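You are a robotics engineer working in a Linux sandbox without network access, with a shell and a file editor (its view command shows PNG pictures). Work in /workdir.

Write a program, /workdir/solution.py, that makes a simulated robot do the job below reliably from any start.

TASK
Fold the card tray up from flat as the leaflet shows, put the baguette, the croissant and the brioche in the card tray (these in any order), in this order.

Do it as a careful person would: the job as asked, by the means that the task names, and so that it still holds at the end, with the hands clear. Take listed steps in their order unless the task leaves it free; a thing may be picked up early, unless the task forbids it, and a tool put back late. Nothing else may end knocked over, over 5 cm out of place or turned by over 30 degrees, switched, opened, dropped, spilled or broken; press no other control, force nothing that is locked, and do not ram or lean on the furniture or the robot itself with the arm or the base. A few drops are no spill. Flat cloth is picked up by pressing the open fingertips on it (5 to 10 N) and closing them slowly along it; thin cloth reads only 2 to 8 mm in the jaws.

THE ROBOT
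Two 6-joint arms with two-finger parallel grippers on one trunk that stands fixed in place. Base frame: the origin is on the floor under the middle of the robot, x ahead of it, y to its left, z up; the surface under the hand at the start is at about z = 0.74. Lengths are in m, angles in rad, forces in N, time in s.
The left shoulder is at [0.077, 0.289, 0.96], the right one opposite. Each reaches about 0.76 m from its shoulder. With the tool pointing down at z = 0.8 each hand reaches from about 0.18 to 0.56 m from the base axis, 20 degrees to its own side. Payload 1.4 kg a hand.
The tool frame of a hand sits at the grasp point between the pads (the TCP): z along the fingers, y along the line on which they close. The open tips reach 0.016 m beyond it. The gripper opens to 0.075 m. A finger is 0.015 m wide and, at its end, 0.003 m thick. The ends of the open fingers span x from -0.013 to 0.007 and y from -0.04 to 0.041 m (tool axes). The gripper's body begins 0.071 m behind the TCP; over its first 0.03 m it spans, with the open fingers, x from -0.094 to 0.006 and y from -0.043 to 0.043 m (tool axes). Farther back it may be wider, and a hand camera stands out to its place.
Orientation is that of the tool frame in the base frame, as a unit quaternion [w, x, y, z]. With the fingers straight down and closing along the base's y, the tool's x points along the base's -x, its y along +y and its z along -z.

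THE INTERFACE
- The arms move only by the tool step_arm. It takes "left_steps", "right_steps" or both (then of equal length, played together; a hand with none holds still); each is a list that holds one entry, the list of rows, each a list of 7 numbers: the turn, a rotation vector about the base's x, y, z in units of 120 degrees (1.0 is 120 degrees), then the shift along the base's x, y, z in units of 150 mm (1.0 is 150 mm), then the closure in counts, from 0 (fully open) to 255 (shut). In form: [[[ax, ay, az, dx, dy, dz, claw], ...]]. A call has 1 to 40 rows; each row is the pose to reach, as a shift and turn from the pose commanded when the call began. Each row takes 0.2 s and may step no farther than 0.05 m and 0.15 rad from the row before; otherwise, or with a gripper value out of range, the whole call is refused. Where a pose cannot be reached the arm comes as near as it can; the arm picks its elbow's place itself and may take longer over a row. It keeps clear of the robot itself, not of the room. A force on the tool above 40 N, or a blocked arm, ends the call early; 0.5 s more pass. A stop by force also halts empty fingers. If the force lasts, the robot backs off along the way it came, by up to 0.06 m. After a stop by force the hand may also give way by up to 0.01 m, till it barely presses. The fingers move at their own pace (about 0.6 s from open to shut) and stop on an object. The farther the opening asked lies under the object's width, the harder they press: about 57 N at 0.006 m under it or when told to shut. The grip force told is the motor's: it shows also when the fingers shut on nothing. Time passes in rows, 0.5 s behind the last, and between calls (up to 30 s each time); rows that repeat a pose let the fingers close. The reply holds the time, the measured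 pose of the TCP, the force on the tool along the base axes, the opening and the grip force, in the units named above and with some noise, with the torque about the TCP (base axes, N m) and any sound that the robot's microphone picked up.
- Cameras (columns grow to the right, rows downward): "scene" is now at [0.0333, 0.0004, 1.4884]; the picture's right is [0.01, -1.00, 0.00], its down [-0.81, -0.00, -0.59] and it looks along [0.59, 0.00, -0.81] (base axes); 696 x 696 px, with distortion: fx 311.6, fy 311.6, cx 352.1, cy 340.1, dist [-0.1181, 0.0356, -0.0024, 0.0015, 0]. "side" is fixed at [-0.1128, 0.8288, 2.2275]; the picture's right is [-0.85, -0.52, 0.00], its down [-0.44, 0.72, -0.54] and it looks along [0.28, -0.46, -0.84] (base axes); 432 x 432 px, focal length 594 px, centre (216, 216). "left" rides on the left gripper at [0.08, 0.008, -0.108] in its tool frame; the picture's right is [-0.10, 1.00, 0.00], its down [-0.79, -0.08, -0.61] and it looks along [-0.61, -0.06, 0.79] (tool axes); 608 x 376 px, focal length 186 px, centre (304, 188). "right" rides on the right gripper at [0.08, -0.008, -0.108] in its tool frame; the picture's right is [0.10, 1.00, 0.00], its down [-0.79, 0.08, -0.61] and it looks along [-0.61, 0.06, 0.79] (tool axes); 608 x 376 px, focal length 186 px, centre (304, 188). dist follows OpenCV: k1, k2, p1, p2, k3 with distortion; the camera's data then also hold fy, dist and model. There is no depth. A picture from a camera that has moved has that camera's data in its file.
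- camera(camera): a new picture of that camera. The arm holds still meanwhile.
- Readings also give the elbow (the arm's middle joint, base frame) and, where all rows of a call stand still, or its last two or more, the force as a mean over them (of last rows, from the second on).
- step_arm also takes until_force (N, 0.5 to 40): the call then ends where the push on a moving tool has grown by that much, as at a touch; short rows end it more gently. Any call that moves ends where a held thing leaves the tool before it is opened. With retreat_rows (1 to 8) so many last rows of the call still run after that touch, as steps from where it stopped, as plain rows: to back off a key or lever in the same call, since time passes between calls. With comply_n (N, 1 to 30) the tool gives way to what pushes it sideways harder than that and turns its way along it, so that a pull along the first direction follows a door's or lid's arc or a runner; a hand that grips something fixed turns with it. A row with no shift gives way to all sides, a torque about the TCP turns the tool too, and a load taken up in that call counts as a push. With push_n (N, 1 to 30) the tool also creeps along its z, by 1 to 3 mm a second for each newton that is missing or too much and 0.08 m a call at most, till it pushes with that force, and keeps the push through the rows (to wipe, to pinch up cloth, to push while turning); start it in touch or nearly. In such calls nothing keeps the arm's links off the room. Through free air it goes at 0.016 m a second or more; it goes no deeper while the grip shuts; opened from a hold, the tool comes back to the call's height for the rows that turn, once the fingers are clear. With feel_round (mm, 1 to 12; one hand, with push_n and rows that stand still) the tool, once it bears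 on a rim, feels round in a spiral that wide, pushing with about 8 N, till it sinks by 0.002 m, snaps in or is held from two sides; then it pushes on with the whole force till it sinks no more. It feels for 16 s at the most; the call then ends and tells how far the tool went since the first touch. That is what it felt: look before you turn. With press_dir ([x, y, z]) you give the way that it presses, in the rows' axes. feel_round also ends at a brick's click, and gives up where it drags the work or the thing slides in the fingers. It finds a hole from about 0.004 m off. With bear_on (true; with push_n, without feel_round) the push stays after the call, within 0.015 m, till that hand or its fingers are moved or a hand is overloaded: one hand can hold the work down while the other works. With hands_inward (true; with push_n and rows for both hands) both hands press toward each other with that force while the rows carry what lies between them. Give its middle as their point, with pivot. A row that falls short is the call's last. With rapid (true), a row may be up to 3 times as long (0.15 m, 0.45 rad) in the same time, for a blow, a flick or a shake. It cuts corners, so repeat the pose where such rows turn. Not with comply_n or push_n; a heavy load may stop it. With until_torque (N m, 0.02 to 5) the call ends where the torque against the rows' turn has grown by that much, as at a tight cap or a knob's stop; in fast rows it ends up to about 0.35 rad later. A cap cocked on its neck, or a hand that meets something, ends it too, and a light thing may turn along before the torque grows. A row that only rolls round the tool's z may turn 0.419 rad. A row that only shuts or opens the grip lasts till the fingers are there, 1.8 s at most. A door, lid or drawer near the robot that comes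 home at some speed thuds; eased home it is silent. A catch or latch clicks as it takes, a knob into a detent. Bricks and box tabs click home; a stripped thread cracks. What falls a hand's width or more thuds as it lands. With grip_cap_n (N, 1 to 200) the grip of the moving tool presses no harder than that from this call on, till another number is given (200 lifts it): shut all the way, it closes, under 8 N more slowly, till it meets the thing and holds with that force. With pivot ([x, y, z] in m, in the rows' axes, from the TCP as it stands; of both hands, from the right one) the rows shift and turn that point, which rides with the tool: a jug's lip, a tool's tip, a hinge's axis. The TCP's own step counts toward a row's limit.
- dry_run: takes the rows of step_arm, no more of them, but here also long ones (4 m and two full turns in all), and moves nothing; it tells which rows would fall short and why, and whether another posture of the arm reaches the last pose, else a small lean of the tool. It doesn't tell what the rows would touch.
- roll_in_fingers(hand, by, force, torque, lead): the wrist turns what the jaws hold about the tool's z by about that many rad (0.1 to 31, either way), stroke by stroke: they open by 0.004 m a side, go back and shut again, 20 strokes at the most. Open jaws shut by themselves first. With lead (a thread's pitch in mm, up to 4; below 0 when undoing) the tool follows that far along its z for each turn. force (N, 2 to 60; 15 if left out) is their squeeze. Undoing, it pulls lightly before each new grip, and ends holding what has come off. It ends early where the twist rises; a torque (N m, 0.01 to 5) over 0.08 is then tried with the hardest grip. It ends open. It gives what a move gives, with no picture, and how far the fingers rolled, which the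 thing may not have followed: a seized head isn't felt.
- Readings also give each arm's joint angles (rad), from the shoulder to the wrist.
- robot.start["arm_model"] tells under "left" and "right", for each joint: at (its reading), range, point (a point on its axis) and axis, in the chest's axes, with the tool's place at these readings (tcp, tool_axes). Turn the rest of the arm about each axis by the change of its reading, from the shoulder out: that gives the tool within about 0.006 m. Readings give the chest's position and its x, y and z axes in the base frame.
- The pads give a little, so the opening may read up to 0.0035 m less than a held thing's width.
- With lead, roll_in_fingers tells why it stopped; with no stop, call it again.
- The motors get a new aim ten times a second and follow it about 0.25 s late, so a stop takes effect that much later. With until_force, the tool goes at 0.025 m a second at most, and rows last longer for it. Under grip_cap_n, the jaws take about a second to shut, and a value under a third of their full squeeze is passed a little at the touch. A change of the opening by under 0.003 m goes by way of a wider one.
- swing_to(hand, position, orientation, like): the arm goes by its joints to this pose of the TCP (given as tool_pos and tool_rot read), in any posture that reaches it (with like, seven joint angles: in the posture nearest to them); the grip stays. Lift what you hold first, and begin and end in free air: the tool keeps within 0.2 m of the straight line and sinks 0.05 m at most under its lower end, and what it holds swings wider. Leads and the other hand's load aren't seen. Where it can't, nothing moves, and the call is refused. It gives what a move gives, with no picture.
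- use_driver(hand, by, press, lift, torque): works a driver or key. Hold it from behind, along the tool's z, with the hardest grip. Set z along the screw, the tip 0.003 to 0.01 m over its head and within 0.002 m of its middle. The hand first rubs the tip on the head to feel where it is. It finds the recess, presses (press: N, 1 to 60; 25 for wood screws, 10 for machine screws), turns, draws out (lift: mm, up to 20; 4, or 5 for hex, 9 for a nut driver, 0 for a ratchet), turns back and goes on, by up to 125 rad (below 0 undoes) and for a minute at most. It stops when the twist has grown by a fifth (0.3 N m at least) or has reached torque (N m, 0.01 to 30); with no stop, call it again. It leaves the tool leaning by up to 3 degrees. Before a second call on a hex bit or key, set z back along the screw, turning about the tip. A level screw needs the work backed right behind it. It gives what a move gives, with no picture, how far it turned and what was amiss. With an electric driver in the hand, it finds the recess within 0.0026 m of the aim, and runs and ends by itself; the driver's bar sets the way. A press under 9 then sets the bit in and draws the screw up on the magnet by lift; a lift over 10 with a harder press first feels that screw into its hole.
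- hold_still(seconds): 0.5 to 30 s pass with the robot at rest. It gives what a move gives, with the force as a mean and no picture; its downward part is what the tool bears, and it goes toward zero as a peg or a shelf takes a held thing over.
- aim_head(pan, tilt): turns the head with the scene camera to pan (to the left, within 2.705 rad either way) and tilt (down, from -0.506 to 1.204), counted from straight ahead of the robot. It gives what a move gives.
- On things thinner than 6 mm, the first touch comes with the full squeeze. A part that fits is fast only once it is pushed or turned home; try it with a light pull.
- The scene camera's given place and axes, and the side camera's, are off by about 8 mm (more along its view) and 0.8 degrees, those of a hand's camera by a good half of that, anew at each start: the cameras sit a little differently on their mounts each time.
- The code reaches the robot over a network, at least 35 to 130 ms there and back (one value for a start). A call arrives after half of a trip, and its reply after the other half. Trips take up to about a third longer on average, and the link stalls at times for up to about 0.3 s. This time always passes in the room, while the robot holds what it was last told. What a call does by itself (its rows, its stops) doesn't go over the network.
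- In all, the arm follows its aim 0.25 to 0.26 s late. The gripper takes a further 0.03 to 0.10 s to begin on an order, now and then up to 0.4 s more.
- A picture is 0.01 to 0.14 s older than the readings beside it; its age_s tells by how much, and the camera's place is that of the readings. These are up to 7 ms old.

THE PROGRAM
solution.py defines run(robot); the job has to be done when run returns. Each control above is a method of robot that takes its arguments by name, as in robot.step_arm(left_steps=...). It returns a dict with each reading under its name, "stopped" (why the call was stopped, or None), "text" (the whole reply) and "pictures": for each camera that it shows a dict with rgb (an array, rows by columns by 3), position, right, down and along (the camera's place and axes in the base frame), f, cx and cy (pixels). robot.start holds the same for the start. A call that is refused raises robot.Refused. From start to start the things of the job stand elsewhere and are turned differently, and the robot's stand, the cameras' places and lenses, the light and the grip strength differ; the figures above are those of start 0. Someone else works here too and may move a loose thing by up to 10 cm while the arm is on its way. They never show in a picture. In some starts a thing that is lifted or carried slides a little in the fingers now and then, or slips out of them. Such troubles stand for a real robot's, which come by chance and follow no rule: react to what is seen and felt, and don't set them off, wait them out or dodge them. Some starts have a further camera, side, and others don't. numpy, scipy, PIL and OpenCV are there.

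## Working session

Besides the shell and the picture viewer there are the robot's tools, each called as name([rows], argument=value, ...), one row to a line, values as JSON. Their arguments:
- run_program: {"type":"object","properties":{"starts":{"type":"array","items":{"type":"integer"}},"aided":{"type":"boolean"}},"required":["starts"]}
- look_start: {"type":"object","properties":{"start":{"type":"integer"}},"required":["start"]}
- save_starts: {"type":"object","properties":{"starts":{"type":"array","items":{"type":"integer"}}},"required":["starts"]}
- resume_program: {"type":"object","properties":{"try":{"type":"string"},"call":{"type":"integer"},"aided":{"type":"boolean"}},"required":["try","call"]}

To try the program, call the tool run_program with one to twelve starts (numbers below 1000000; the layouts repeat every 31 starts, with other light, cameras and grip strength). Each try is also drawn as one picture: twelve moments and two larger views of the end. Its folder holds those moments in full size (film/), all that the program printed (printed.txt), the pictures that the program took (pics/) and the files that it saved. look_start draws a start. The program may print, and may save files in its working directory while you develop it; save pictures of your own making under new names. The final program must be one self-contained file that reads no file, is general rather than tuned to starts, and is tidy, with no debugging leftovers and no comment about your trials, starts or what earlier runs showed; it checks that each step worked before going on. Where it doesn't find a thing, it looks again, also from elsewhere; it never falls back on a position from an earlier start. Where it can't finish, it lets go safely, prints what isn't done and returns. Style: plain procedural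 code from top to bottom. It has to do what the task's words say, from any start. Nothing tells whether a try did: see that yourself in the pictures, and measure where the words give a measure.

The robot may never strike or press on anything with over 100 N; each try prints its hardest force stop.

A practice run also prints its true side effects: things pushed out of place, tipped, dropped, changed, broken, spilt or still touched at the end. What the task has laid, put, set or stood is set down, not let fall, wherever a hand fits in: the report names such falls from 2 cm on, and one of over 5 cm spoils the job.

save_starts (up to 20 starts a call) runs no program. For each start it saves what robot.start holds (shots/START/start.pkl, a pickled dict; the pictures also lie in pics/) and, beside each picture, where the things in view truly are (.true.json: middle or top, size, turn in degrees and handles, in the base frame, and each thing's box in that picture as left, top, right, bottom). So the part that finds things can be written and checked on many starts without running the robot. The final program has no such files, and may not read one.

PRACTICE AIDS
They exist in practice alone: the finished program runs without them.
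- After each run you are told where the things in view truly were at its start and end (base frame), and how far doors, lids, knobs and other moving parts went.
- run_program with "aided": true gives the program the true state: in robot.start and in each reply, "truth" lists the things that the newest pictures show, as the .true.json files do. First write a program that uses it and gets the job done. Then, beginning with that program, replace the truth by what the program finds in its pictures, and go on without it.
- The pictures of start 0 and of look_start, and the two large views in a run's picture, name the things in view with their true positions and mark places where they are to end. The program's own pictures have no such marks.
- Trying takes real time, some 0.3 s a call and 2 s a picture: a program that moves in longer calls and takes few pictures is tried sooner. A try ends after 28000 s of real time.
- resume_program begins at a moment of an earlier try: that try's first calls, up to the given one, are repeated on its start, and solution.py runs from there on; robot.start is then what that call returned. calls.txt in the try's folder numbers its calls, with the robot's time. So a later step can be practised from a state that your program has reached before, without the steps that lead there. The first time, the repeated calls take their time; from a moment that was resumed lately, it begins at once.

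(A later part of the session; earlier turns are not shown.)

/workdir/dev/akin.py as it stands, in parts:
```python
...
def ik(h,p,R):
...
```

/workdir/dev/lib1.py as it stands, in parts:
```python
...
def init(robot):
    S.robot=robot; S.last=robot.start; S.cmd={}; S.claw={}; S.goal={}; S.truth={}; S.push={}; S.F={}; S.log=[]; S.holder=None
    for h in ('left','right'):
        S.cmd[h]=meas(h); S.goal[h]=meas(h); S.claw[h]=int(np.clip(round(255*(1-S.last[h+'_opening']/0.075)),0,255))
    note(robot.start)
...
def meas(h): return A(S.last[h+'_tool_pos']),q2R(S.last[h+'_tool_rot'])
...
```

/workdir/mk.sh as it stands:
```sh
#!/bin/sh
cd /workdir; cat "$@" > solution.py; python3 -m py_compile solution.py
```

run_program(starts=[20], aided=true)

```text
start 20: the program ran to its end; ended at 25 s after 20 calls; force stops 0; side effects: card tray back is still touched; card tray front is still touched; picture: runs/033_start20/film.png
truly, at the start (base frame, m): card tray middle [0.389, 0.123, 0.741], turned -83.0 degrees; baguette middle [0.581, -0.311, 0.77], turned 173.0 degrees; card tray inside top [0.393, 0.123, 0.742], turned -83.0 degrees; croissant middle [0.407, -0.291, 0.771], turned 173.0 degrees; brioche middle [0.499, -0.271, 0.78], turned 173.0 degrees; card tray front wall middle [0.279, 0.109, 0.741], turned to 0.0 degrees (shut 90.0, open 0.0); card tray right front ear middle [0.3, -0.038, 0.741], turned to 0.0 degrees (shut 90.0, open 0.0); wooden bread board middle [0.494, -0.301, 0.746], turned 173.0 degrees; card tray right outer wall middle [0.406, -0.009, 0.741], turned to 0.0 degrees (shut 90.0, open 0.0); card tray right wall top middle [0.409, -0.033, 0.741], turned to 0.0 degrees (shut 90.0, open 0.0); card tray right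 inner wall middle [0.412, -0.057, 0.741], turned to 0.0 degrees (shut 90.0, open 0.0); card tray left front ear middle [0.262, 0.256, 0.741], turned to 0.0 degrees (shut 90.0, open 0.0); card tray left outer wall middle [0.372, 0.255, 0.741], turned to 0.0 degrees (shut 90.0, open 0.0); card tray left wall top middle [0.369, 0.279, 0.741], turned to 0.0 degrees (shut 90.0, open 0.0); card tray back wall middle [0.499, 0.137, 0.741], turned to 0.0 degrees (shut 90.0, open 0.0); card tray right back ear middle [0.516, -0.01, 0.741], turned to 0.0 degrees (shut 90.0, open 0.0)
truly, at the end (base frame, m): card tray middle [0.39, 0.124, 0.741], turned -83.0 degrees; baguette middle [0.581, -0.311, 0.77], turned 173.0 degrees; card tray inside top [0.394, 0.124, 0.742], turned -83.0 degrees; croissant middle [0.407, -0.291, 0.771], turned 173.0 degrees; brioche middle [0.499, -0.271, 0.78], turned 173.0 degrees; card tray back wall middle [0.5, 0.137, 0.741], turned to 0.0 degrees (shut 90.0, open 0.0); card tray front wall middle [0.28, 0.111, 0.741], turned to -0.1 degrees (shut 90.0, open 0.0); card tray left front ear middle [0.264, 0.258, 0.741], turned to 0.0 degrees (shut 90.0, open 0.0); card tray right back ear middle [0.516, -0.01, 0.741], turned to 0.0 degrees (shut 90.0, open 0.0); card tray right outer wall middle [0.406, -0.008, 0.741], turned to 0.1 degrees (shut 90.0, open 0.0); card tray left outer wall middle [0.374, 0.256, 0.741], turned to 0.0 degrees (shut 90.0, open 0.0); card tray right wall top middle [0.409, -0.032, 0.741], turned to -0.0 degrees (shut 90.0, open 0.0); card tray left wall top middle [0.372, 0.28, 0.741], turned to -0.0 degrees (shut 90.0, open 0.0); card tray right inner wall middle [0.412, -0.056, 0.741], turned to -0.0 degrees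 (shut 90.0, open 0.0); card tray left back ear middle [0.481, 0.284, 0.741], turned to 0.0 degrees (shut 90.0, open 0.0); card tray left inner wall middle [0.369, 0.304, 0.741], turned to -0.0 degrees (shut 90.0, open 0.0)
truly, parts that move: card tray front wall turns from 90 (shut) to 0 (open) degrees: 0 at the start, -0.1 to 0 on the way, -0.1 at the end; card tray right front ear turns from 90 (shut) to 0 (open) degrees: 0 at the start, 0 to 0 on the way, 0 at the end; card tray right outer wall turns from 90 (shut) to 0 (open) degrees: 0 at the start, 0 to 0.1 on the way, 0.1 at the end; card tray right wall top turns from 90 (shut) to 0 (open) degrees: 0 at the start, 0 to 0 on the way, -0 at the end; card tray right inner wall turns from 90 (shut) to 0 (open) degrees: 0 at the start, 0 to 0 on the way, -0 at the end; card tray left front ear turns from 90 (shut) to 0 (open) degrees: 0 at the start, 0 to 0 on the way, 0 at the end; card tray left outer wall turns from 90 (shut) to 0 (open) degrees: 0 at the start, 0 to 0 on the way, 0 at the end; card tray left wall top turns from 90 (shut) to 0 (open) degrees: 0 at the start, 0 to 0 on the way, -0 at the end
calib left [ 0.0012  0.0007 -0.004 ]
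  locate  l 159 0.1 o [0.3889 0.1214 0.7416] rot [ 0.9 -0.1 10.1] tip [-0.5  2.4 56.3]
calib right [ 0.0058 -0.0015 -0.0078]
  locate  r 157 0.09 o [0.3913 0.1217 0.7422] rot [ 0.1 -0.3 12.2] tip [ -4.2 -18.5  62.2]
   plan 17 [0.06, 0.08, 30, 10]
  locate  r 150 0.07 o [0.3949 0.1199 0.7393] rot [-0.9 -1.8 11.8] tip [ 89.2 -24.1  41.8]
hold [ 94.4 -24.2   2.6] [-4.7 -3.7 21. ]
  locate  l 116 0.07 o [0.3878 0.132  0.7424] rot [ 0.4 -0.1  9.9] tip [-147.6   46.9   48.2]
   down [-144.1   62.6   -1. ] -1.6
  STOP stopped in row 4 (right hand): the arm was blocked (hand on something outside); the commanded pose is now the measured one
```

```bash
cd /workdir; grep -rh "joints allow" runs/*/printed.txt | head -3; python3 - <<'E'
import pickle
s=pickle.load(open('shots/20/start.pkl','rb')); print(s['text'][:1500]); print(s.keys())
E
cat > dev/e18.py <<'E'
def run(robot):
    print(robot.start['text'])
    init(robot)
    print(ik('right',*meas('right')),meas('right'))
    for k in range(3):
        r=robot.step_arm(right_steps=[[[0,0,0,0,0,-0.1*(k+1),255]]*3]); print(r['stopped'],r['right_wrist_force'],r['right_joint angles'])
    print(r['text'])
E
./mk.sh dev/akin.py dev/lib1.py dev/e18.py; cat runs/033_start20/calls.txt | tail -4
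```

```text
left joints allow a turn about the tool's z of: [2.443, -1.571]
left joints allow a turn about the tool's z of: [2.618, -1.396]
left joints allow a turn about the tool's z of: [2.618, -1.396]
t: 0.0
left_tool_pos: [0.2669, 0.06, 0.9737]
left_tool_rot: [0.004, 0.005, 1.0, 0.001]
left_wrist_force: [-0.7, -0.1, -0.4]
left_wrist_torque: [0.0, -0.01, 0.03]
left_opening: 0.0749
left_gripper_force: 0.0
left_joint angles: [0.768, 0.284, 0.0, 1.524, 1.328, 1.578, 0.757]
left_elbow: [0.128, 0.2351, 1.2129]
right_tool_pos: [0.3154, -0.2359, 0.95]
right_tool_rot: [-0.002, -0.002, 1.0, 0.004]
right_wrist_force: [-0.2, -0.6, -0.8]
right_wrist_torque: [0.0, -0.03, 0.03]
right_opening: 0.0749
right_gripper_force: 0.0
right_joint angles: [0.206, 0.138, 0.0, 1.796, 1.208, 1.562, 0.202]
right_elbow: [0.115, -0.288, 1.221]
chest position: [-0.0001, 0.0001, 0.9599]
chest axes: [[1.0, 0.0, 0.0], [0.0, 1.0, 0.0], [0.0, 0.0, 1.0]]
head pan, tilt: [-0.094, 1.044]
dict_keys(['stopped', 'text', 't', 'left_tool_pos', 'left_tool_rot', 'left_wrist_force', 'left_wrist_torque', 'left_opening', 'left_gripper_force', 'left_joint angles', 'left_elbow', 'right_tool_pos', 'right_tool_rot', 'right_wrist_force', 'right_wrist_torque', 'right_opening', 'right_gripper_force', 'right_joint angles', 'right_elbow', 'chest position', 'chest axes', 'head pan, tilt', 'pictures', 'arm_model'])
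17 21.2 s step_arm
18 21.3 s camera
19 23.2 s step_arm
20 25.1 s step_arm
```

resume_program(try="033_start20", call=20)

```text
start 20: the program ran to its end; ended at 29 s after 3 calls; force stops 0; side effects: card tray back is still touched; picture: runs/034_start20/film.png
truly, at the start (base frame, m): card tray middle [0.389, 0.123, 0.741], turned -83.0 degrees; baguette middle [0.581, -0.311, 0.77], turned 173.0 degrees; card tray inside top [0.393, 0.123, 0.742], turned -83.0 degrees; croissant middle [0.407, -0.291, 0.771], turned 173.0 degrees; brioche middle [0.499, -0.271, 0.78], turned 173.0 degrees; card tray front wall middle [0.279, 0.109, 0.741], turned to 0.0 degrees (shut 90.0, open 0.0); card tray right front ear middle [0.3, -0.038, 0.741], turned to 0.0 degrees (shut 90.0, open 0.0); wooden bread board middle [0.494, -0.301, 0.746], turned 173.0 degrees; card tray right outer wall middle [0.406, -0.009, 0.741], turned to 0.0 degrees (shut 90.0, open 0.0); card tray right wall top middle [0.409, -0.033, 0.741], turned to 0.0 degrees (shut 90.0, open 0.0); card tray right inner wall middle [0.412, -0.057, 0.741], turned to 0.0 degrees (shut 90.0, open 0.0); card tray left front ear middle [0.262, 0.256, 0.741], turned to 0.0 degrees (shut 90.0, open 0.0); card tray left outer wall middle [0.372, 0.255, 0.741], turned to 0.0 degrees (shut 90.0, open 0.0); card tray left wall top middle [0.369, 0.279, 0.741], turned to 0.0 degrees (shut 90.0, open 0.0); card tray back wall middle [0.499, 0.137, 0.741], turned to 0.0 degrees (shut 90.0, open 0.0); card tray right back ear middle [0.516, -0.01, 0.741], turned to 0.0 degrees (shut 90.0, open 0.0)
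truly, at the end (base frame, m): card tray middle [0.431, 0.164, 0.741], turned -83.0 degrees; baguette middle [0.581, -0.311, 0.77], turned 173.0 degrees; card tray inside top [0.434, 0.164, 0.742], turned -83.0 degrees; croissant middle [0.407, -0.291, 0.771], turned 173.0 degrees; brioche middle [0.499, -0.271, 0.78], turned 173.0 degrees; card tray back wall middle [0.54, 0.177, 0.741], turned to 0.0 degrees (shut 90.0, open 0.0); card tray front wall middle [0.321, 0.151, 0.741], turned to -0.0 degrees (shut 90.0, open 0.0); card tray right back ear middle [0.556, 0.029, 0.741], turned to 0.2 degrees (shut 90.0, open 0.0); card tray right outer wall middle [0.446, 0.032, 0.741], turned to 0.1 degrees (shut 90.0, open 0.0); card tray left front ear middle [0.305, 0.299, 0.741], turned to 0.0 degrees (shut 90.0, open 0.0); card tray right wall top middle [0.448, 0.008, 0.741], turned to -0.0 degrees (shut 90.0, open 0.0); card tray right inner wall middle [0.451, -0.016, 0.741], turned to -0.0 degrees (shut 90.0, open 0.0); card tray leaflet middle [0.694, 0.097, 0.873], turned -89.0 degrees; card tray left back ear middle [0.522, 0.324, 0.741], turned to 0.1 degrees (shut 90.0, open 0.0); card tray right front ear middle [0.339, 0.004, 0.741], turned to 0.1 degrees (shut 90.0, open 0.0); card tray left outer wall middle [0.415, 0.296, 0.741], turned to 0.0 degrees (shut 90.0, open 0.0)
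truly, parts that move: card tray front wall turns from 90 (shut) to 0 (open) degrees: 0 at the start, -0.1 to 0 on the way, -0 at the end; card tray right front ear turns from 90 (shut) to 0 (open) degrees: 0 at the start, 0 to 0.1 on the way, 0.1 at the end; card tray right outer wall turns from 90 (shut) to 0 (open) degrees: 0 at the start, 0 to 0.1 on the way, 0.1 at the end; card tray right wall top turns from 90 (shut) to 0 (open) degrees: 0 at the start, 0 to 0 on the way, -0 at the end; card tray right inner wall turns from 90 (shut) to 0 (open) degrees: 0 at the start, 0 to 0 on the way, -0 at the end; card tray left front ear turns from 90 (shut) to 0 (open) degrees: 0 at the start, 0 to 0 on the way, 0 at the end; card tray left outer wall turns from 90 (shut) to 0 (open) degrees: 0 at the start, 0 to 0 on the way, 0 at the end; card tray left wall top turns from 90 (shut) to 0 (open) degrees: 0 at the start, 0 to 0 on the way, 0 at the end
t: 25.1
left_tool_pos: [0.2484, 0.1698, 0.7575]
left_tool_rot: [-0.004, 0.646, 0.763, 0.013]
left_wrist_force: [-0.3, 0.3, 0.2]
left_wrist_torque: [0.0, 0.03, 0.03]
left_opening: 0.0
left_gripper_force: 36.3
left_joint angles: [0.742, 0.389, 0.0, 2.388, 0.372, 1.595, -0.663]
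left_elbow: [0.1491, 0.219, 1.204]
right_tool_pos: [0.4915, 0.1096, 0.7604]
right_tool_rot: [-0.24, 0.762, -0.585, -0.135]
right_wrist_force: [3.2, 0.8, 2.1]
right_wrist_torque: [0.05, -0.01, 0.0]
right_opening: 0.0
right_gripper_force: 36.0
right_joint angles: [0.723, 1.206, 0.0, 0.862, 0.628, 1.22, -1.03]
right_elbow: [0.2599, -0.124, 1.0542]
left joints allow a turn about the tool's z of: [0.698, -2.967]
right joints allow a turn about the tool's z of: [0.873, -0.873]
chest position: [-0.0002, -0.0, 0.9599]
chest axes: [[1.0, -0.0001, 0.0001], [0.0001, 1.0, 0.0001], [-0.0001, -0.0001, 1.0]]
head pan, tilt: [-0.094, 1.044]
stops so far: 1
stopped in row 4 (right hand): the arm was blocked (hand on something outside); the commanded pose is now the measured one
(array([ 0.7229,  1.2064,  0.8624,  0.629 ,  1.2201, -1.0293]), np.float64(0.8132752538910912)) (array([0.4915, 0.1096, 0.7604]), array([[ 0.2782, -0.9576,  0.0752],
       [-0.8278, -0.1993,  0.5244],
       [-0.4872, -0.2081, -0.8482]]))
None [-0.1, -1.0, 5.7] [0.723, 1.206, 0.0, 0.862, 0.627, 1.22, -1.03]
None [-6.1, -6.0, 9.1] [0.724, 1.227, 0.0, 0.857, 0.531, 1.215, -1.03]
None [-5.1, -4.9, 15.4] [0.724, 1.297, 0.0, 0.789, 0.4, 1.204, -1.03]
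t: 28.8
left_tool_pos: [0.2481, 0.1698, 0.7575]
left_tool_rot: [-0.004, 0.646, 0.763, 0.013]
left_wrist_force: [-0.5, 0.2, 0.7]
left_mean force: [-0.56, -0.3, 0.31]
left_wrist_torque: [-0.01, 0.04, 0.01]
left_opening: 0.0
left_gripper_force: 36.7
left_joint angles: [0.742, 0.389, 0.0, 2.388, 0.374, 1.595, -0.661]
left_elbow: [0.1491, 0.219, 1.204]
right_tool_pos: [0.5289, 0.1472, 0.7567]
right_tool_rot: [-0.34, 0.753, -0.55, -0.122]
right_wrist_force: [-5.1, -4.9, 15.4]
right_mean force: [-5.9, -5.85, 14.98]
right_wrist_torque: [-0.04, 0.02, 0.0]
right_opening: 0.0
right_gripper_force: 36.4
right_joint angles: [0.724, 1.297, 0.0, 0.789, 0.4, 1.204, -1.03]
right_elbow: [0.2649, -0.1179, 1.0312]
right joints allow a turn about the tool's z of: [0.698, -0.873]
chest position: [-0.0004, -0.0, 0.9599]
chest axes: [[1.0, 0.0, 0.0003], [0.0, 1.0, 0.0002], [-0.0003, -0.0002, 1.0]]
head pan, tilt: [-0.094, 1.044]
stops so far: 1
```

```bash
cd /workdir; ls; ls dev runs; cat mk.sh; cat dev/akin.py dev/lib1.py
```

```text
__pycache__
dev
last.sh
mk.sh
pics
runs
shots
solution.py
start0
v
dev:
akin.py
balls.npy
cal1.py
cal2.py
col.py
col2.py
e1.py
e10.py
e11.py
e12.py
e13.py
e14.py
e15.py
e16.py
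e17.py
e18.py
e2.py
e3.py
e4.py
e5.py
e6.py
e7.py
e8.py
e9.py
feas.py
feas2.py
fitc.py
fitk.py
fitk2.py
fits.pkl
kin.py
lay.py
lib0.py
lib1.py
m1.py
m2.py
m3.py
mont.py
probe.pkl
t1.py
t2.py
vis0.py
vis1.py
vis2.py

runs:
003_start0
004_start1
005_start1
005_start20
006_start1
007_start1
008_start1
009_start1
010_start1
011_start5
012_start1
013_start1
014_start1
015_start1
016_start1
017_start1
018_start1
018_start20
019_start1
020_start1
021_start1
022_start20
023_start20
024_start20
025_start20
026_start20
027_start20
028_start20
029_start20
030_start20
031_start20
032_start20
033_start20
034_start20
#!/bin/sh
cd /workdir; cat "$@" > solution.py; python3 -m py_compile solution.py
import numpy as np
from scipy.spatial.transform import Rotation as Rot
A=np.array
SIDE={'left':1,'right':-1}
UPPER,FORE,FORE_OFF,WRIST=0.264,0.245,0.0603,0.0739
TCP_OFF=A([0.044,0,0.1662])
LOW=A([-2.583,-1.535,0.035,-1.535,0.035,-2.059]); HIGH=A([3.019,2.059,3.054,1.535,3.106,2.059])
def RX(a): c,s=np.cos(a),np.sin(a); return A([[1,0,0],[0,c,-s],[0,s,c]])
def RY(a): c,s=np.cos(a),np.sin(a); return A([[c,0,s],[0,1,0],[-s,0,c]])
def RZ(a): c,s=np.cos(a),np.sin(a); return A([[c,-s,0],[s,c,0],[0,0,1]])
def fk(h,q,chain=False):
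    s=SIDE[h]; R=RZ(-s*q[0]); pts=[A([0.06,s*0.3,0.9595])+R@[0.02,0,0]]
    R=R@RY(q[1]); pts.append(pts[-1]+R@[0,0,UPPER])
    R=R@RY(q[2]); pts.append(pts[-1]+R@[-FORE_OFF,0,FORE])
    R=R@RY(q[3]); pts.append(pts[-1]+R@[0,0,WRIST])
    R=R@RX(-s*(q[4]-np.pi/2))@RZ(-s*q[5]); p=pts[-1]+R@TCP_OFF
    return (p,R,pts) if chain else (p,R)
def ik(h,p,R):
    s=SIDE[h]; w=p-R@TCP_OFF-[0.06,s*0.3,0.9595]
    az=np.arctan2(w[1],w[0]); L=RZ(-az)@R
    pitch=np.arctan2(L[0,2],L[2,2])%(2*np.pi); yaw=-np.arcsin(np.clip(L[1,2],-1,1))
    K=RX(-yaw)@RY(-pitch)@L; roll=np.arctan2(K[1,0],K[0,0])
    r=np.hypot(w[0],w[1])-0.02-WRIST*np.sin(pitch); z=w[2]-WRIST*np.cos(pitch)
    L2=np.hypot(FORE,FORE_OFF); c=(r*r+z*z-UPPER**2-L2**2)/(2*UPPER*L2)
    bend=np.arccos(np.clip(c,-1,1)); q2=np.arctan2(r,z)-np.arctan2(L2*np.sin(bend),UPPER+L2*np.cos(bend))
    q3=bend+np.arctan2(FORE_OFF,FORE)
    return A([-s*az,q2,q3,pitch-q2-q3,np.pi/2-s*yaw,-s*roll]),c
def jac(h,q):
    p,R=fk(h,q); J=np.zeros((6,6))
    for i in range(6):
        d=np.zeros(6); d[i]=1e-5; p2,R2=fk(h,q+d); J[:3,i]=(p2-p)/1e-5; D=R2@R.T; J[3:,i]=A([D[2,1],D[0,2],D[1,0]])/1e-5
    return J
import pickle, cv2
np.set_printoptions(precision=4,suppress=True,linewidth=200)
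def q2R(q): return Rot.from_quat([q[1],q[2],q[3],q[0]]).as_matrix()
def R2q(R):
    q=Rot.from_matrix(R).as_quat(); return [float(q[3]),float(q[0]),float(q[1]),float(q[2])]
def logR(R): return Rot.from_matrix(R).as_rotvec()
def expR(v): return Rot.from_rotvec(v).as_matrix()
DOWN=A([[-1.,0,0],[0,1,0],[0,0,-1]])
rad=np.radians
def rz(d): return RZ(rad(d))
def rx(d): return RX(rad(d))
def ry(d): return RY(rad(d))
PLAY=A([7,19,16,17,14,13])*1e-3
class S: pass
class Stop(Exception): pass
def init(robot):
    S.robot=robot; S.last=robot.start; S.cmd={}; S.claw={}; S.goal={}; S.truth={}; S.push={}; S.F={}; S.log=[]; S.holder=None
    for h in ('left','right'):
        S.cmd[h]=meas(h); S.goal[h]=meas(h); S.claw[h]=int(np.clip(round(255*(1-S.last[h+'_opening']/0.075)),0,255))
    note(robot.start)
def note(r):
    for t in r.get('truth',[]): S.truth[t['name']]=t
    if 'left_tool_pos' in r: S.last=r
    return r
def meas(h): return A(S.last[h+'_tool_pos']),q2R(S.last[h+'_tool_rot'])
def force(h): return A(S.last[h+'_wrist_force'])
def swing(h,p,R,**k):
    q,c=ik(h,A(p),R)
    r=note(S.robot.swing_to(hand=h,position=[float(x) for x in p],orientation=R2q(R),like=[float(x) for x in np.insert(q,2,0)],**k)); S.cmd[h]=S.goal[h]=(A(p,float),R); S.push[h]=0; S.F[h]=np.zeros(3); return r
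def sample(h,pts,step,rstep,least,F):
    p,R=S.goal[h]; c=S.claw[h]; out=[]; f=S.F.get(h,np.zeros(3))
    for pt in pts:
        q=p if pt[0] is None else A(pt[0],float); Q=R if len(pt)<2 or pt[1] is None else pt[1]
        c2=c if len(pt)<3 or pt[2] is None else pt[2]
        rv=logR(Q@R.T)
        n=max(least,int(np.ceil(np.linalg.norm(q-p)/step-1e-6)),int(np.ceil(np.linalg.norm(rv)/rstep-1e-6)))
        f2=S.frame[h][1]@A(pt[3] if len(pt)>3 else F,float)
        for i in range(1,n+1): out.append((p+(q-p)*i/n,expR(rv*i/n)@R,c2,f+(f2-f)*i/n))
        p,R,c,f=q,Q,c2,f2
    return out
STIFF=A([80,80,80,15,12,10.])
def compensate(h,rows,gain):
    q=ik(h,*meas(h))[0]; qc=ik(h,*S.cmd[h])[0]-S.push.get(h,0); out=[]; d=PLAY*gain
    for p,R,c,F in rows:
        S.F[h]=F; qd,cc=ik(h,p,R)
        if abs(cc)>1 or (qd<LOW).any() or (qd>HIGH).any(): print('  !! out of reach',h,p,qd,cc)
        up=qd>q+3e-4; dn=qd<q-3e-4
        qc=np.where(up,qd+d,np.where(dn,qd-d,np.clip(qc,qd-d,qd+d))); q=np.where(up|dn,qd,q)
        J=jac(h,qd); S.push[h]=(J[:3].T@F+J[3:].T@np.cross(R@[0,0,0.016],F))/STIFF
        out.append(fk(h,qc+S.push[h])+(c,))
    return out
OTHER={'left':'right','right':'left'}
def go(h,pts,step=0.02,rstep=0.08,gain=0.9,F=(0,0,0),n=1,**k):
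    rows=sample(h,pts,step,rstep,n,F); S.goal[h]=rows[-1][:2]; plan={}
    g=OTHER[h]
    if S.holder==g:
        plan[g]=compensate(g,[S.goal[g]+(S.claw[g],A([-0.65*f[0],-0.65*f[1],-S.hold])) for _,_,_,f in rows],0)
    plan[h]=compensate(h,rows,gain); fine={a:[] for a in plan}; at={a:S.cmd[a] for a in plan}
    for i in range(len(rows)):
        n=max(int(max(np.linalg.norm(plan[a][i][0]-at[a][0])/0.048,np.linalg.norm(logR(plan[a][i][1]@at[a][1].T))/0.145))+1 for a in plan)
        for a in plan:
            (p,R),(q,Q,c)=at[a],plan[a][i]; rv=logR(Q@R.T)
            fine[a]+=[(p+(q-p)*j/n,expR(rv*j/n)@R,c) for j in range(1,n+1)]; at[a]=q,Q
    for i in range(0,len(fine[h]),40):
        steps={}
        for a in plan:
            part=fine[a][i:i+40]; p0,R0=S.cmd[a]
            steps[a+'_steps']=[[[float(x) for x in list(logR(R@R0.T)/rad(120))+list((p-p0)/0.15)]+[int(c)] for p,R,c in part]]
            S.cmd[a]=part[-1][:2]; S.claw[a]=part[-1][2]
        r=note(S.robot.step_arm(**steps,**k))
        if extra(r) and not r['stopped']: print('  NOTE',*extra(r))
        if r['stopped']:
            for a in SIDE: S.cmd[a]=S.goal[a]=meas(a); S.F[a]=np.zeros(3); S.push[a]=0
            print('  STOP',r['stopped']); raise Stop
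    return r
def extra(r):
    std=('t:','left_','right_','chest','head pan','stops so far','left joints allow','right joints allow')
    return [l for l in r['text'].split('\n') if not l.startswith(std)]
def rep(h,tag=''):
    p,R=meas(h); pc,Rc=S.goal[h]
    print(f"{tag} t={S.last['t']} {h[0]} p={p} err={np.round((p-pc)*1000,1)} rot={np.round(np.degrees(logR(R@Rc.T)),1)} F={force(h)} o={S.last[h+'_opening']}",*extra(S.last))
def pic(c):
    r=note(S.robot.camera(camera=c)); return r['pictures'][c]
SH={'front wall':'F','back wall':'B','right front ear':'RFe','right back ear':'RBe','left front ear':'LFe','left back ear':'LBe','right outer wall':'Ro','right wall top':'Rt','right inner wall':'Ri','left outer wall':'Lo','left wall top':'Lt','left inner wall':'Li'}
def ang(tag=''):
    T=S.truth; t=T['card tray']
    print('   ',tag,'tray',t['centre'],t['yaw'],'tilt',t['tilt'],' '.join(f"{v}={T['card tray '+k]['now']:.0f}" for k,v in SH.items() if 'card tray '+k in T and abs(T['card tray '+k]['now'])>0.5))
def trayframe():
    t=S.truth['card tray']; y=(t['yaw']+180)%180-90
    return A(t['centre']),rz(y)
```

```bash
cd /workdir; cat dev/vis0.py dev/vis2.py dev/cal2.py
```

```text
import numpy as np,cv2
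A=np.array
def camRT(c):
    R=A([c['right'],c['down'],c['along']],float); U,_,V=np.linalg.svd(R); return U@V,A(c['position'],float)
def proj(c,P,RT=None):
    R,t=RT or camRT(c); X=(A(P)-t)@R.T; x=X[...,0]/X[...,2]; y=X[...,1]/X[...,2]
    if 'dist' in c:
        k1,k2,p1,p2,k3=c['dist']; r2=x*x+y*y; g=1+r2*(k1+r2*(k2+r2*k3))
        x,y=x*g+2*p1*x*y+p2*(r2+2*x*x),y*g+p1*(r2+2*y*y)+2*p2*x*y
    return np.stack([c['cx']+c['f']*x,c['cy']+c.get('fy',c['f'])*y],-1)
from scipy.optimize import least_squares
from scipy.ndimage import map_coordinates
# tray frame: x = short axis (v), y = long axis (u), z up, origin in the middle of the base's mid-plane
def outline(state):
    """cut edges: (from, to, outward normal)"""
    E=[]
    for a in (1,-1):
        if ('wall',a) not in state:
            E.append(((a*0.1327,-0.106),(a*0.1327,0.106),(a,0)))
            for b in (1,-1):
                E+=[((a*0.1311,b*0.112),(a*0.1271,b*0.168),(a,0)),((a*0.1271,b*0.168),(a*0.1152,b*0.1933),(a,b*.3)),((a*0.1152,b*0.1933),(a*0.095,b*0.1933),(0,b))]
        for b in (1,-1):
            if ('flap',b) in state: continue
            E+=[((a*0.0839,b*0.192),(a*0.0839,b*0.2026),(a,0)),((a*0.0839,b*0.2026),(a*0.068,b*0.2026),(0,b)),((0,b*0.2026),(a*0.026,b*0.2026),(0,b))]
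            if ('wall',a) in state: E+=[((a*0.0895,b*0.115),(a*0.0895,b*0.152),(a,0)),((a*0.087,b*0.16),(a*0.0845,b*0.192),(a,0))]
            E+=[((a*0.032,b*0.1043),(a*0.063,b*0.1043),(0,b)),((a*0.032,b*0.1083),(a*0.063,b*0.1083),(0,-b))]
            E+=[((a*0.029,b*0.1058),(a*0.029,b*0.1068),(a,0)),((a*0.066,b*0.1058),(a*0.066,b*0.1068),(-a,0))]
    return E
def samples(state):
    P=[];N=[];D=[]
    for a,b,n in outline(state):
        a=A(a);b=A(b); m=max(2,int(np.linalg.norm(b-a)/0.005))
        d=(b-a)/np.linalg.norm(b-a); nn=A([-d[1],d[0]]); nn*=np.sign(nn@n)
        for t in (np.arange(m)+.5)/m: P.append([*(a+(b-a)*t),0.001]); N.append([*nn,0]); D.append([*d,0])
    return A(P),A(N),A(D)
def cardness(rgb):
    f=rgb.astype(np.float32); return f[...,2]-0.45*f[...,0]
def find_edges(c,img,P,N,D,RT,rng):
    p=proj(c,P,RT); d=proj(c,P+D*0.002,RT)-p; d/=np.linalg.norm(d,axis=1,keepdims=True); n=np.c_[-d[:,1],d[:,0]]
    n*=np.sign(np.sum(n*(proj(c,P+N*0.002,RT)-p),1))[:,None]
    s=np.arange(-rng-2,rng+2.01,0.5); X=p[:,None]+s[None,:,None]*n[:,None]
    v=sum(map_coordinates(img,[X[...,1]+k*d[:,1:],X[...,0]+k*d[:,:1]],order=1,cval=np.nan) for k in(-1,0,1))/3
    R=c['rgb'][...,0].astype(np.float32)-c['rgb'][...,2]
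    w=map_coordinates(R,[X[...,1],X[...,0]],order=1,cval=np.nan)
    g=v[:,:-4]-v[:,4:]; g=np.where(np.roll(w,-3,1)[:,4:]>20,g,0); g=np.nan_to_num(g); k=np.clip(g.argmax(1),1,g.shape[1]-2); i=np.arange(len(k))
    a,b,cc=g[i,k-1],g[i,k],g[i,k+1]; off=s[k+2]+0.25*np.clip((a-cc)/np.minimum(a-2*b+cc,-1e-6),-2,2)
    z=((P-RT[1])@RT[0].T)[:,2]
    ok=(b>15)&(z>0.03)
    return p+off[:,None]*n,n,ok
def fit(c,RT,state,pivot,ranges=(16,12,8,4,2.5),sr=0.025,st=0.005):
    img=cardness(c['rgb']); P,N,D=samples(state); R,t=RT; x=np.zeros(6)
    def cam(x): Q=expR(x[:3]); return R@Q.T,pivot+Q@(t-pivot)+x[3:]
    for rng in ranges:
        q,n,ok=find_edges(c,img,P,N,D,cam(x),rng); k=max(rng/6,.5)
        def f(x):
            r=np.sum((proj(c,P[ok],cam(x))-q[ok])*n[ok],1)
            return np.r_[np.sign(r)*np.sqrt(np.log1p((r/k)**2)),x[:3]/sr,x[3:]/st]
        s=least_squares(f,x,x_scale=[.01]*3+[.002]*3); x=s.x
    r=np.sum((proj(c,P[ok],cam(x))-q[ok])*n[ok],1)
    return cam(x),(q,n,ok),np.median(abs(r)) if len(r) else 9,(abs(r)<1).sum()
def apex(rgb,guess):
    x0,y0=int(guess[0])-25,int(guess[1])-25
    g=cv2.resize(rgb[y0:y0+55,x0:x0+50].max(2).astype(np.float32),None,fx=6,fy=6,interpolation=cv2.INTER_CUBIC)
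    thr=(np.percentile(g[-40:],10)+np.percentile(g[:90],50))/2
    n,lab=cv2.connectedComponents((g<thr).astype(np.uint8)); k=np.bincount(lab[-3][lab[-3]>0]).argmax()
    ys,xs=np.nonzero(lab==k); top=ys.min(); m=ys<top+9
    return A([x0+(xs[m].mean()+.5)/6-.5,y0+(top+.5)/6-.5])
def calib(h):
    """camera place in the tool frame from the open tips"""
    c=pic(h); p,R=meas(h); Rc,t=camRT(c); Rh=Rc@R; th=R.T@(t-p); w=S.last[h+'_opening']/2+0.002
    K=A([[0.006,-w,0.016],[0.006,w,0.016]]); q=A([apex(c['rgb'],g) for g in proj(c,K,(Rh,th))])
    s=least_squares(lambda x:(proj(c,K,(Rh,th+x))-q).ravel(),np.zeros(3),x_scale=.001)
    print('calib',h,s.x); S.eye[h]=(Rh,th+s.x)
def locate(h,tag='',**k):
    """tray frame as the readings of hand h have it: returns (origin, R)"""
    c=pic(h); p,R=meas(h); Rh,th=S.eye[h]; o,T=S.frame[h]
    RT=(Rh@R.T@T,T.T@(p+R@th-o)); (Rc,t),obs,med,n=fit(c,RT,S.state,T.T@(p-o),**k)
    T2=R@Rh.T@Rc; o2=p+R@th-T2@t; S.frame[h]=(o2,T2)
    tip=T2.T@(p+R@[0,0,0.016]-o2)
    if tag is not None: print('  locate',tag,h[0],n,round(med,2),'o',o2,'rot',np.round(np.degrees(logR(T2)),1),'tip',np.round(tip*1000,1))
def W(h,v,u,z): o,T=S.frame[h]; return o+T@[v,u,z]
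def give(R,F):
    """how far the tip lies behind the place that is read, when it pushes with F"""
    return 0.0003*F-0.0002*R[:,2]*(R[:,2]@F)
def tg(h,tip,R,claw=None,at=(0,0,0.016),F=(0,0,0)):
    o,T=S.frame[h]; Rw=T@R; F=A(F,float); return (o+T@(A(tip)+give(R,F))-Rw@A(at),Rw,claw,F)
def tipat(h,at=(0,0,0.016)):
    o,T=S.frame[h]; p,R=meas(h); return T.T@(p+R@A(at)-give(R,S.F.get(h,np.zeros(3)))-o)
def where(h,at=(0,0,0.016)): return np.round(tipat(h,at)*1000,1)
def felt(h):
    """push of the tip (tray frame), from how far the joints lie behind their aim"""
    q=ik(h,*meas(h))[0]; J=jac(h,q); R=meas(h)[1]; Jt=J[:3]+np.cross(J[3:].T,R@[0,0,0.016]).T
    dq=ik(h,*S.cmd[h])[0]-q; dq=dq-np.clip(dq,-PLAY/2,PLAY/2)
    return S.frame[h][1].T@np.linalg.lstsq(Jt.T/(STIFF*PLAY)[:,None],dq/PLAY,rcond=None)[0]
def cl(w): return int(round(255*(1-w/0.075)))
def begin(robot):
    init(robot); S.eye={}; S.frame={h:trayframe() for h in SIDE}; S.state=set()
def now(n): return S.truth['card tray '+n]['now']
UP=A([0,0,1.]); TIP=(0.001,0,0.016)
```

```bash
cd /workdir; cat dev/col2.py dev/m3.py
```

```text
BALLS=A([[0,-5,-7,-13,44],[0,-2,3,-67,47],[0,0,0,-120,35],[0,30,0,-180,40],[0,60,-10,-256,66],[1,10,-19,21,20],[1,-55,2,-25,32],[1,-71,-18,4,21],[1,10,-7,-69,46],[2,3,19,-5,53],[3,-107,43,-87,4],[3,-81,-22,-103,16],[3,-34,21,-91,14],[3,-26,-56,-86,6],[3,121,-15,-132,4],[3,-29,66,-38,14],[3,-3,-60,-18,12],[3,56,1,-118,13]])*[1,.001,.001,.001,.001]
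def balls(h,q):
    s=SIDE[h]; p,Rt,c=fk(h,q,True); R3=RZ(-s*q[0])@RY(q[1]+q[2]); R4=R3@RY(q[3]); R5=R4@RX(-s*(q[4]-np.pi/2)); M=np.diag([1,s,1])
    F=A([np.c_[R@M,o] for R,o in((R3,c[2]),(R4,c[3]),(R5,c[3]),(Rt,p))])
    return np.einsum('kij,kj->ki',F[BALLS[:,0].astype(int)],np.c_[BALLS[:,1:4],np.ones(len(BALLS))])
def shape(h,tip,R,F=(0,0,0)):
    """balls of the arm as it stands and as it is aimed; None if out of reach"""
    p,Rw,_,F=tg(h,tip,R,F=F); F=S.frame[h][1]@F; q,c=ik(h,p,Rw); J=jac(h,q); qc=q+(J[:3].T@F+J[3:].T@np.cross(Rw@[0,0,0.016],F))/STIFF
    if c<.96 and all((x>LOW+.04).all() and (x<HIGH-.04).all() for x in(q,qc)): return [balls(h,q),balls(h,qc)]
def room(h,work,hold):
    b=shape(OTHER[h],*hold)
    if b is None: return -1
    a=[shape(h,*w) for w in work]
    if any(x is None for x in a): return -1
    a=A(a).reshape(-1,1,len(BALLS),1,3); b=A(b)[None,:,None]
    return (np.linalg.norm(a-b,axis=-1)-BALLS[:,4:]-BALLS[:,4]).min()
def choose(options,score):
    best=None
    for cost,o in sorted(options,key=lambda x:x[0]):
        g=score(*o)
        if best is None or g>best[0]: best=g,o
        if g>=0.018: break
    print('   plan',round(best[0]*1000),[round(x,3) for x in best[1]]); return best[1]
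from itertools import product
def polar(a): return A([np.cos(rad(a)),np.sin(rad(a))])
def side(h,lean=0,pitch=0): s=SIDE[h]; return ry(-pitch)@rx(-s*lean)@rz(-90*s)@DOWN
def flat(h,lean=0,pitch=0): return ry(-pitch)@rx(-SIDE[h]*lean)@DOWN
N=19
def hold(h,hp,R,N=N):
    hp=A(hp,float); go(h,[tg(h,hp+[-0.02,SIDE[h]*0.04,0.09],R,255)],step=0.04,rstep=0.13); go(h,[tg(h,hp+[-0.005,SIDE[h]*0.005,0.04],R,255)]); locate(h)
    go(h,[tg(h,hp+[0,0,0.008],R,255)]); go(h,[tg(h,hp+[0,0,0.001],R,255,F=(0,0,-N))],n=5); print('hold',where(h),force(h))
    S.holder=h; S.hold=N; S.goal[h]=meas(h)[0],S.goal[h][1]
def unhold():
    h=S.holder; S.holder=None; p,R=S.goal[h]
    go(h,[(p,R,None,(0,0,-5))],n=3); go(h,[(p+[0,0,0.01],R)],n=6); go(h,[(p+[-0.01,SIDE[h]*0.02,0.09],R)])
def aside(h):
    p,R=S.goal[h]; o=S.frame[h][0]; go(h,[([p[0],p[1],max(p[2],0.85)],R),([min(o[0],0.36),min(o[1]-0.2,-0.05) if h=='right' else o[1]+0.2,0.86],R)],step=0.04)
def touch(h,P,d,at):
    go(h,[P(d,0.006),P(d,-0.001,0,-5)],n=3)
    o,T=S.frame[h]; z=tipat(h,at)[2]; S.frame[h]=(o+T@UP*(z+0.001),T); print('   down',where(h,at),round(z*1000,1))
H,L=0.0885,0.0442
NAME={1:'back wall',-1:'front wall'}
def lever(sv):
    h='left'; n=A([-sv,0,0.]); R=side(h); at=(0.001,sv*0.0025,0.016); r=2*H+L
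    grip=lambda u,du,lean,pitch:([sv*(H+0.008),u-du,0],side('right',lean,pitch))
    def score(u,*o): return room(h,[([sv*(H-r*np.cos(rad(a))),u,r*np.sin(rad(a))],R,(sv*6,0,0)) for a in(0,20,38)]+[([-sv*.145,u,.05],R)],grip(u,*o)+((-sv*4,0,-16),))
    u,*o=choose([(du*10+abs(u-du/2)*4+p/40+l/100,(u,du,l,p)) for u,du,l,p in product((.06,.03,0,-.03),(.02,.04,.06,.08),(30,),(0,10,20)) if u-du>-.101],score)
    def P(d,z,fn=0,fz=0): return tg(h,n*(d-H)+[0,u,z],R,255,at,n*fn+UP*fz)
    def st(tag): print('  ',tag,where(h,at),felt(h).round(1),now(NAME[sv]),now(NAME[-sv]),force(OTHER[h]))
    aside(h); hold('right',*grip(u,*o),16)
    go(h,[tg(h,n*0.14+[0,u+0.08,0.1],R,255),P(r+0.01,0.05)],step=0.04,rstep=0.13); locate(h)
    touch(h,P,r+0.007,at)
    go(h,[P(r,-0.001,-7,-2)],n=4); st('push')
    arc=lambda a,fn=-7,fz=1: P(r*np.cos(rad(a)),r*np.sin(rad(a))-0.001,fn,fz)
    go(h,[arc(a) for a in (0,.5,1,1.5,2,3,4,6,8,10)]); st(10)
    go(h,[arc(a,-6,0) for a in range(13,26,3)]); st(25)
    go(h,[arc(a,-5,-1) for a in range(28,41,3)]); st(40); pic('scene')
    go(h,[arc(a,-4,-1) for a in range(36,11,-4)]); st(12)
    go(h,[P(r+0.012,0.04)],n=3); st('off'); go(h,[P(r+0.012,0.09)])
    unhold(); st('free'); S.state.add(('wall',sv))
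def sweep(h,hinge,n,L,e,R,at,a,end,f,name,fmax=15):
    """turns a panel with the fingertip; its edge lies e above the tip"""
    M=A([n,UP]).T; stall=0
    def place(a): return hinge+M@(L*polar(a)-[0,e] if a<90 else (L-e)*polar(a)+0.003*polar(a-90))
    def push(a,f): return M@(f*polar(a+90)-f*np.interp(a,[15,40,70,120,150],[1.5,.8,.25,.25,0])*polar(a))
    while True:
        b=min(a+14,end+6)
        go(h,[tg(h,place(x),R,None,at,push(x,f)) for x in ((a+b)/2,b)],n=1)
        d,z=M.T@(tipat(h,at)-hinge); a2=np.degrees(np.arctan2(z+e,d)) if d>0 else np.degrees(np.arctan2(z-0.002,d))%360
        F=M.T@felt(h); print(f'   {b:.0f} f={f:.1f} -> {a2:.0f} ({now(name):.0f}) d,z={d*1000:.0f},{z*1000:.0f} F={F.round(1)}')
        f=np.clip(f+np.clip((b-a2)*0.2,-2,2),0,fmax); stall=stall+1 if a2<a+2 else 0; a=max(a,a2)
        if a2>=end or stall>=4: return a2
def fold(sv):
    h='left'; n=A([sv,0,0.]); at=(0.001,sv*-0.0025,0.016)
    grip=lambda u,du,pitch:([-0.05 if sv>0 else 0.0,u-du,0],flat('right',40 if sv>0 else 33,pitch))
    def score(lean,u,*o): return room(h,[([sv*(H+d),u,z],side(h,lean),(sv*fx,0,fz)) for d,z,fx,fz in((.05,.05,0,0),(.03,.02,-10,3),(0,.033,-12,0),(-.023,.023,-8,-8),(-.033,0,0,-14))],grip(u,*o)+((sv*6,0,-N),))
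    lean,u,*o=choose([(du*10+abs(u-du/2)*4+p/40+abs(l-15)/100,(l,u,du,p)) for l,u,du,p in product((0,15,25),(.06,.04,.02,0),(.06,.08,.1),(0,10,20))],score); R=side(h,lean)
    def P(d,z,fn=0,fz=0): return tg(h,n*(H+d)+[0,u,z],R,255,at,n*fn+UP*fz)
    def st(tag): print('  ',tag,where(h,at),felt(h).round(1),now(NAME[sv]),force(OTHER[h]))
    aside(h); hold('right',*grip(u,*o))
    go(h,[tg(h,n*0.14+[0,u+0.08,0.1],R,255),P(L+0.01,0.05)],step=0.04,rstep=0.13); locate(h)
    go(h,[P(L+0.008,0.003)]); go(h,[P(L-0.003,0.003,-5,0)],n=3); st('push')
    sweep(h,n*H+[0,u,0],n,L,0.011,R,at,18,172,4,NAME[sv],fmax=18)
    go(h,[P(0.032*np.cos(rad(a)),0.032*np.sin(rad(a))+0.002) for a in (150,130,110,90)]+[P(0.015,0.035),P(0.015,0.09)]); st('done')
    unhold()
def run(robot):
    try: main(robot)
    except Stop: pass
def main(robot):
    begin(robot)
    swing('right',[0.3,-0.25,0.92],DOWN)
    h='left'; swing(h,*tg(h,[-0.0,0.0,0.06],DOWN)[:2]); go(h,[(None,None,0)]*2); calib(h); locate(h); aside(h)
    h='right'; swing(h,*tg(h,[-0.0,-0.02,0.06],flat(h,15))[:2]); go(h,[(None,None,0)]*2); calib(h); locate(h)
    lever(1); lever(-1); pic('scene'); ang()
    fold(1); fold(-1); aside('left'); aside('right'); pic('scene'); ang()
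```

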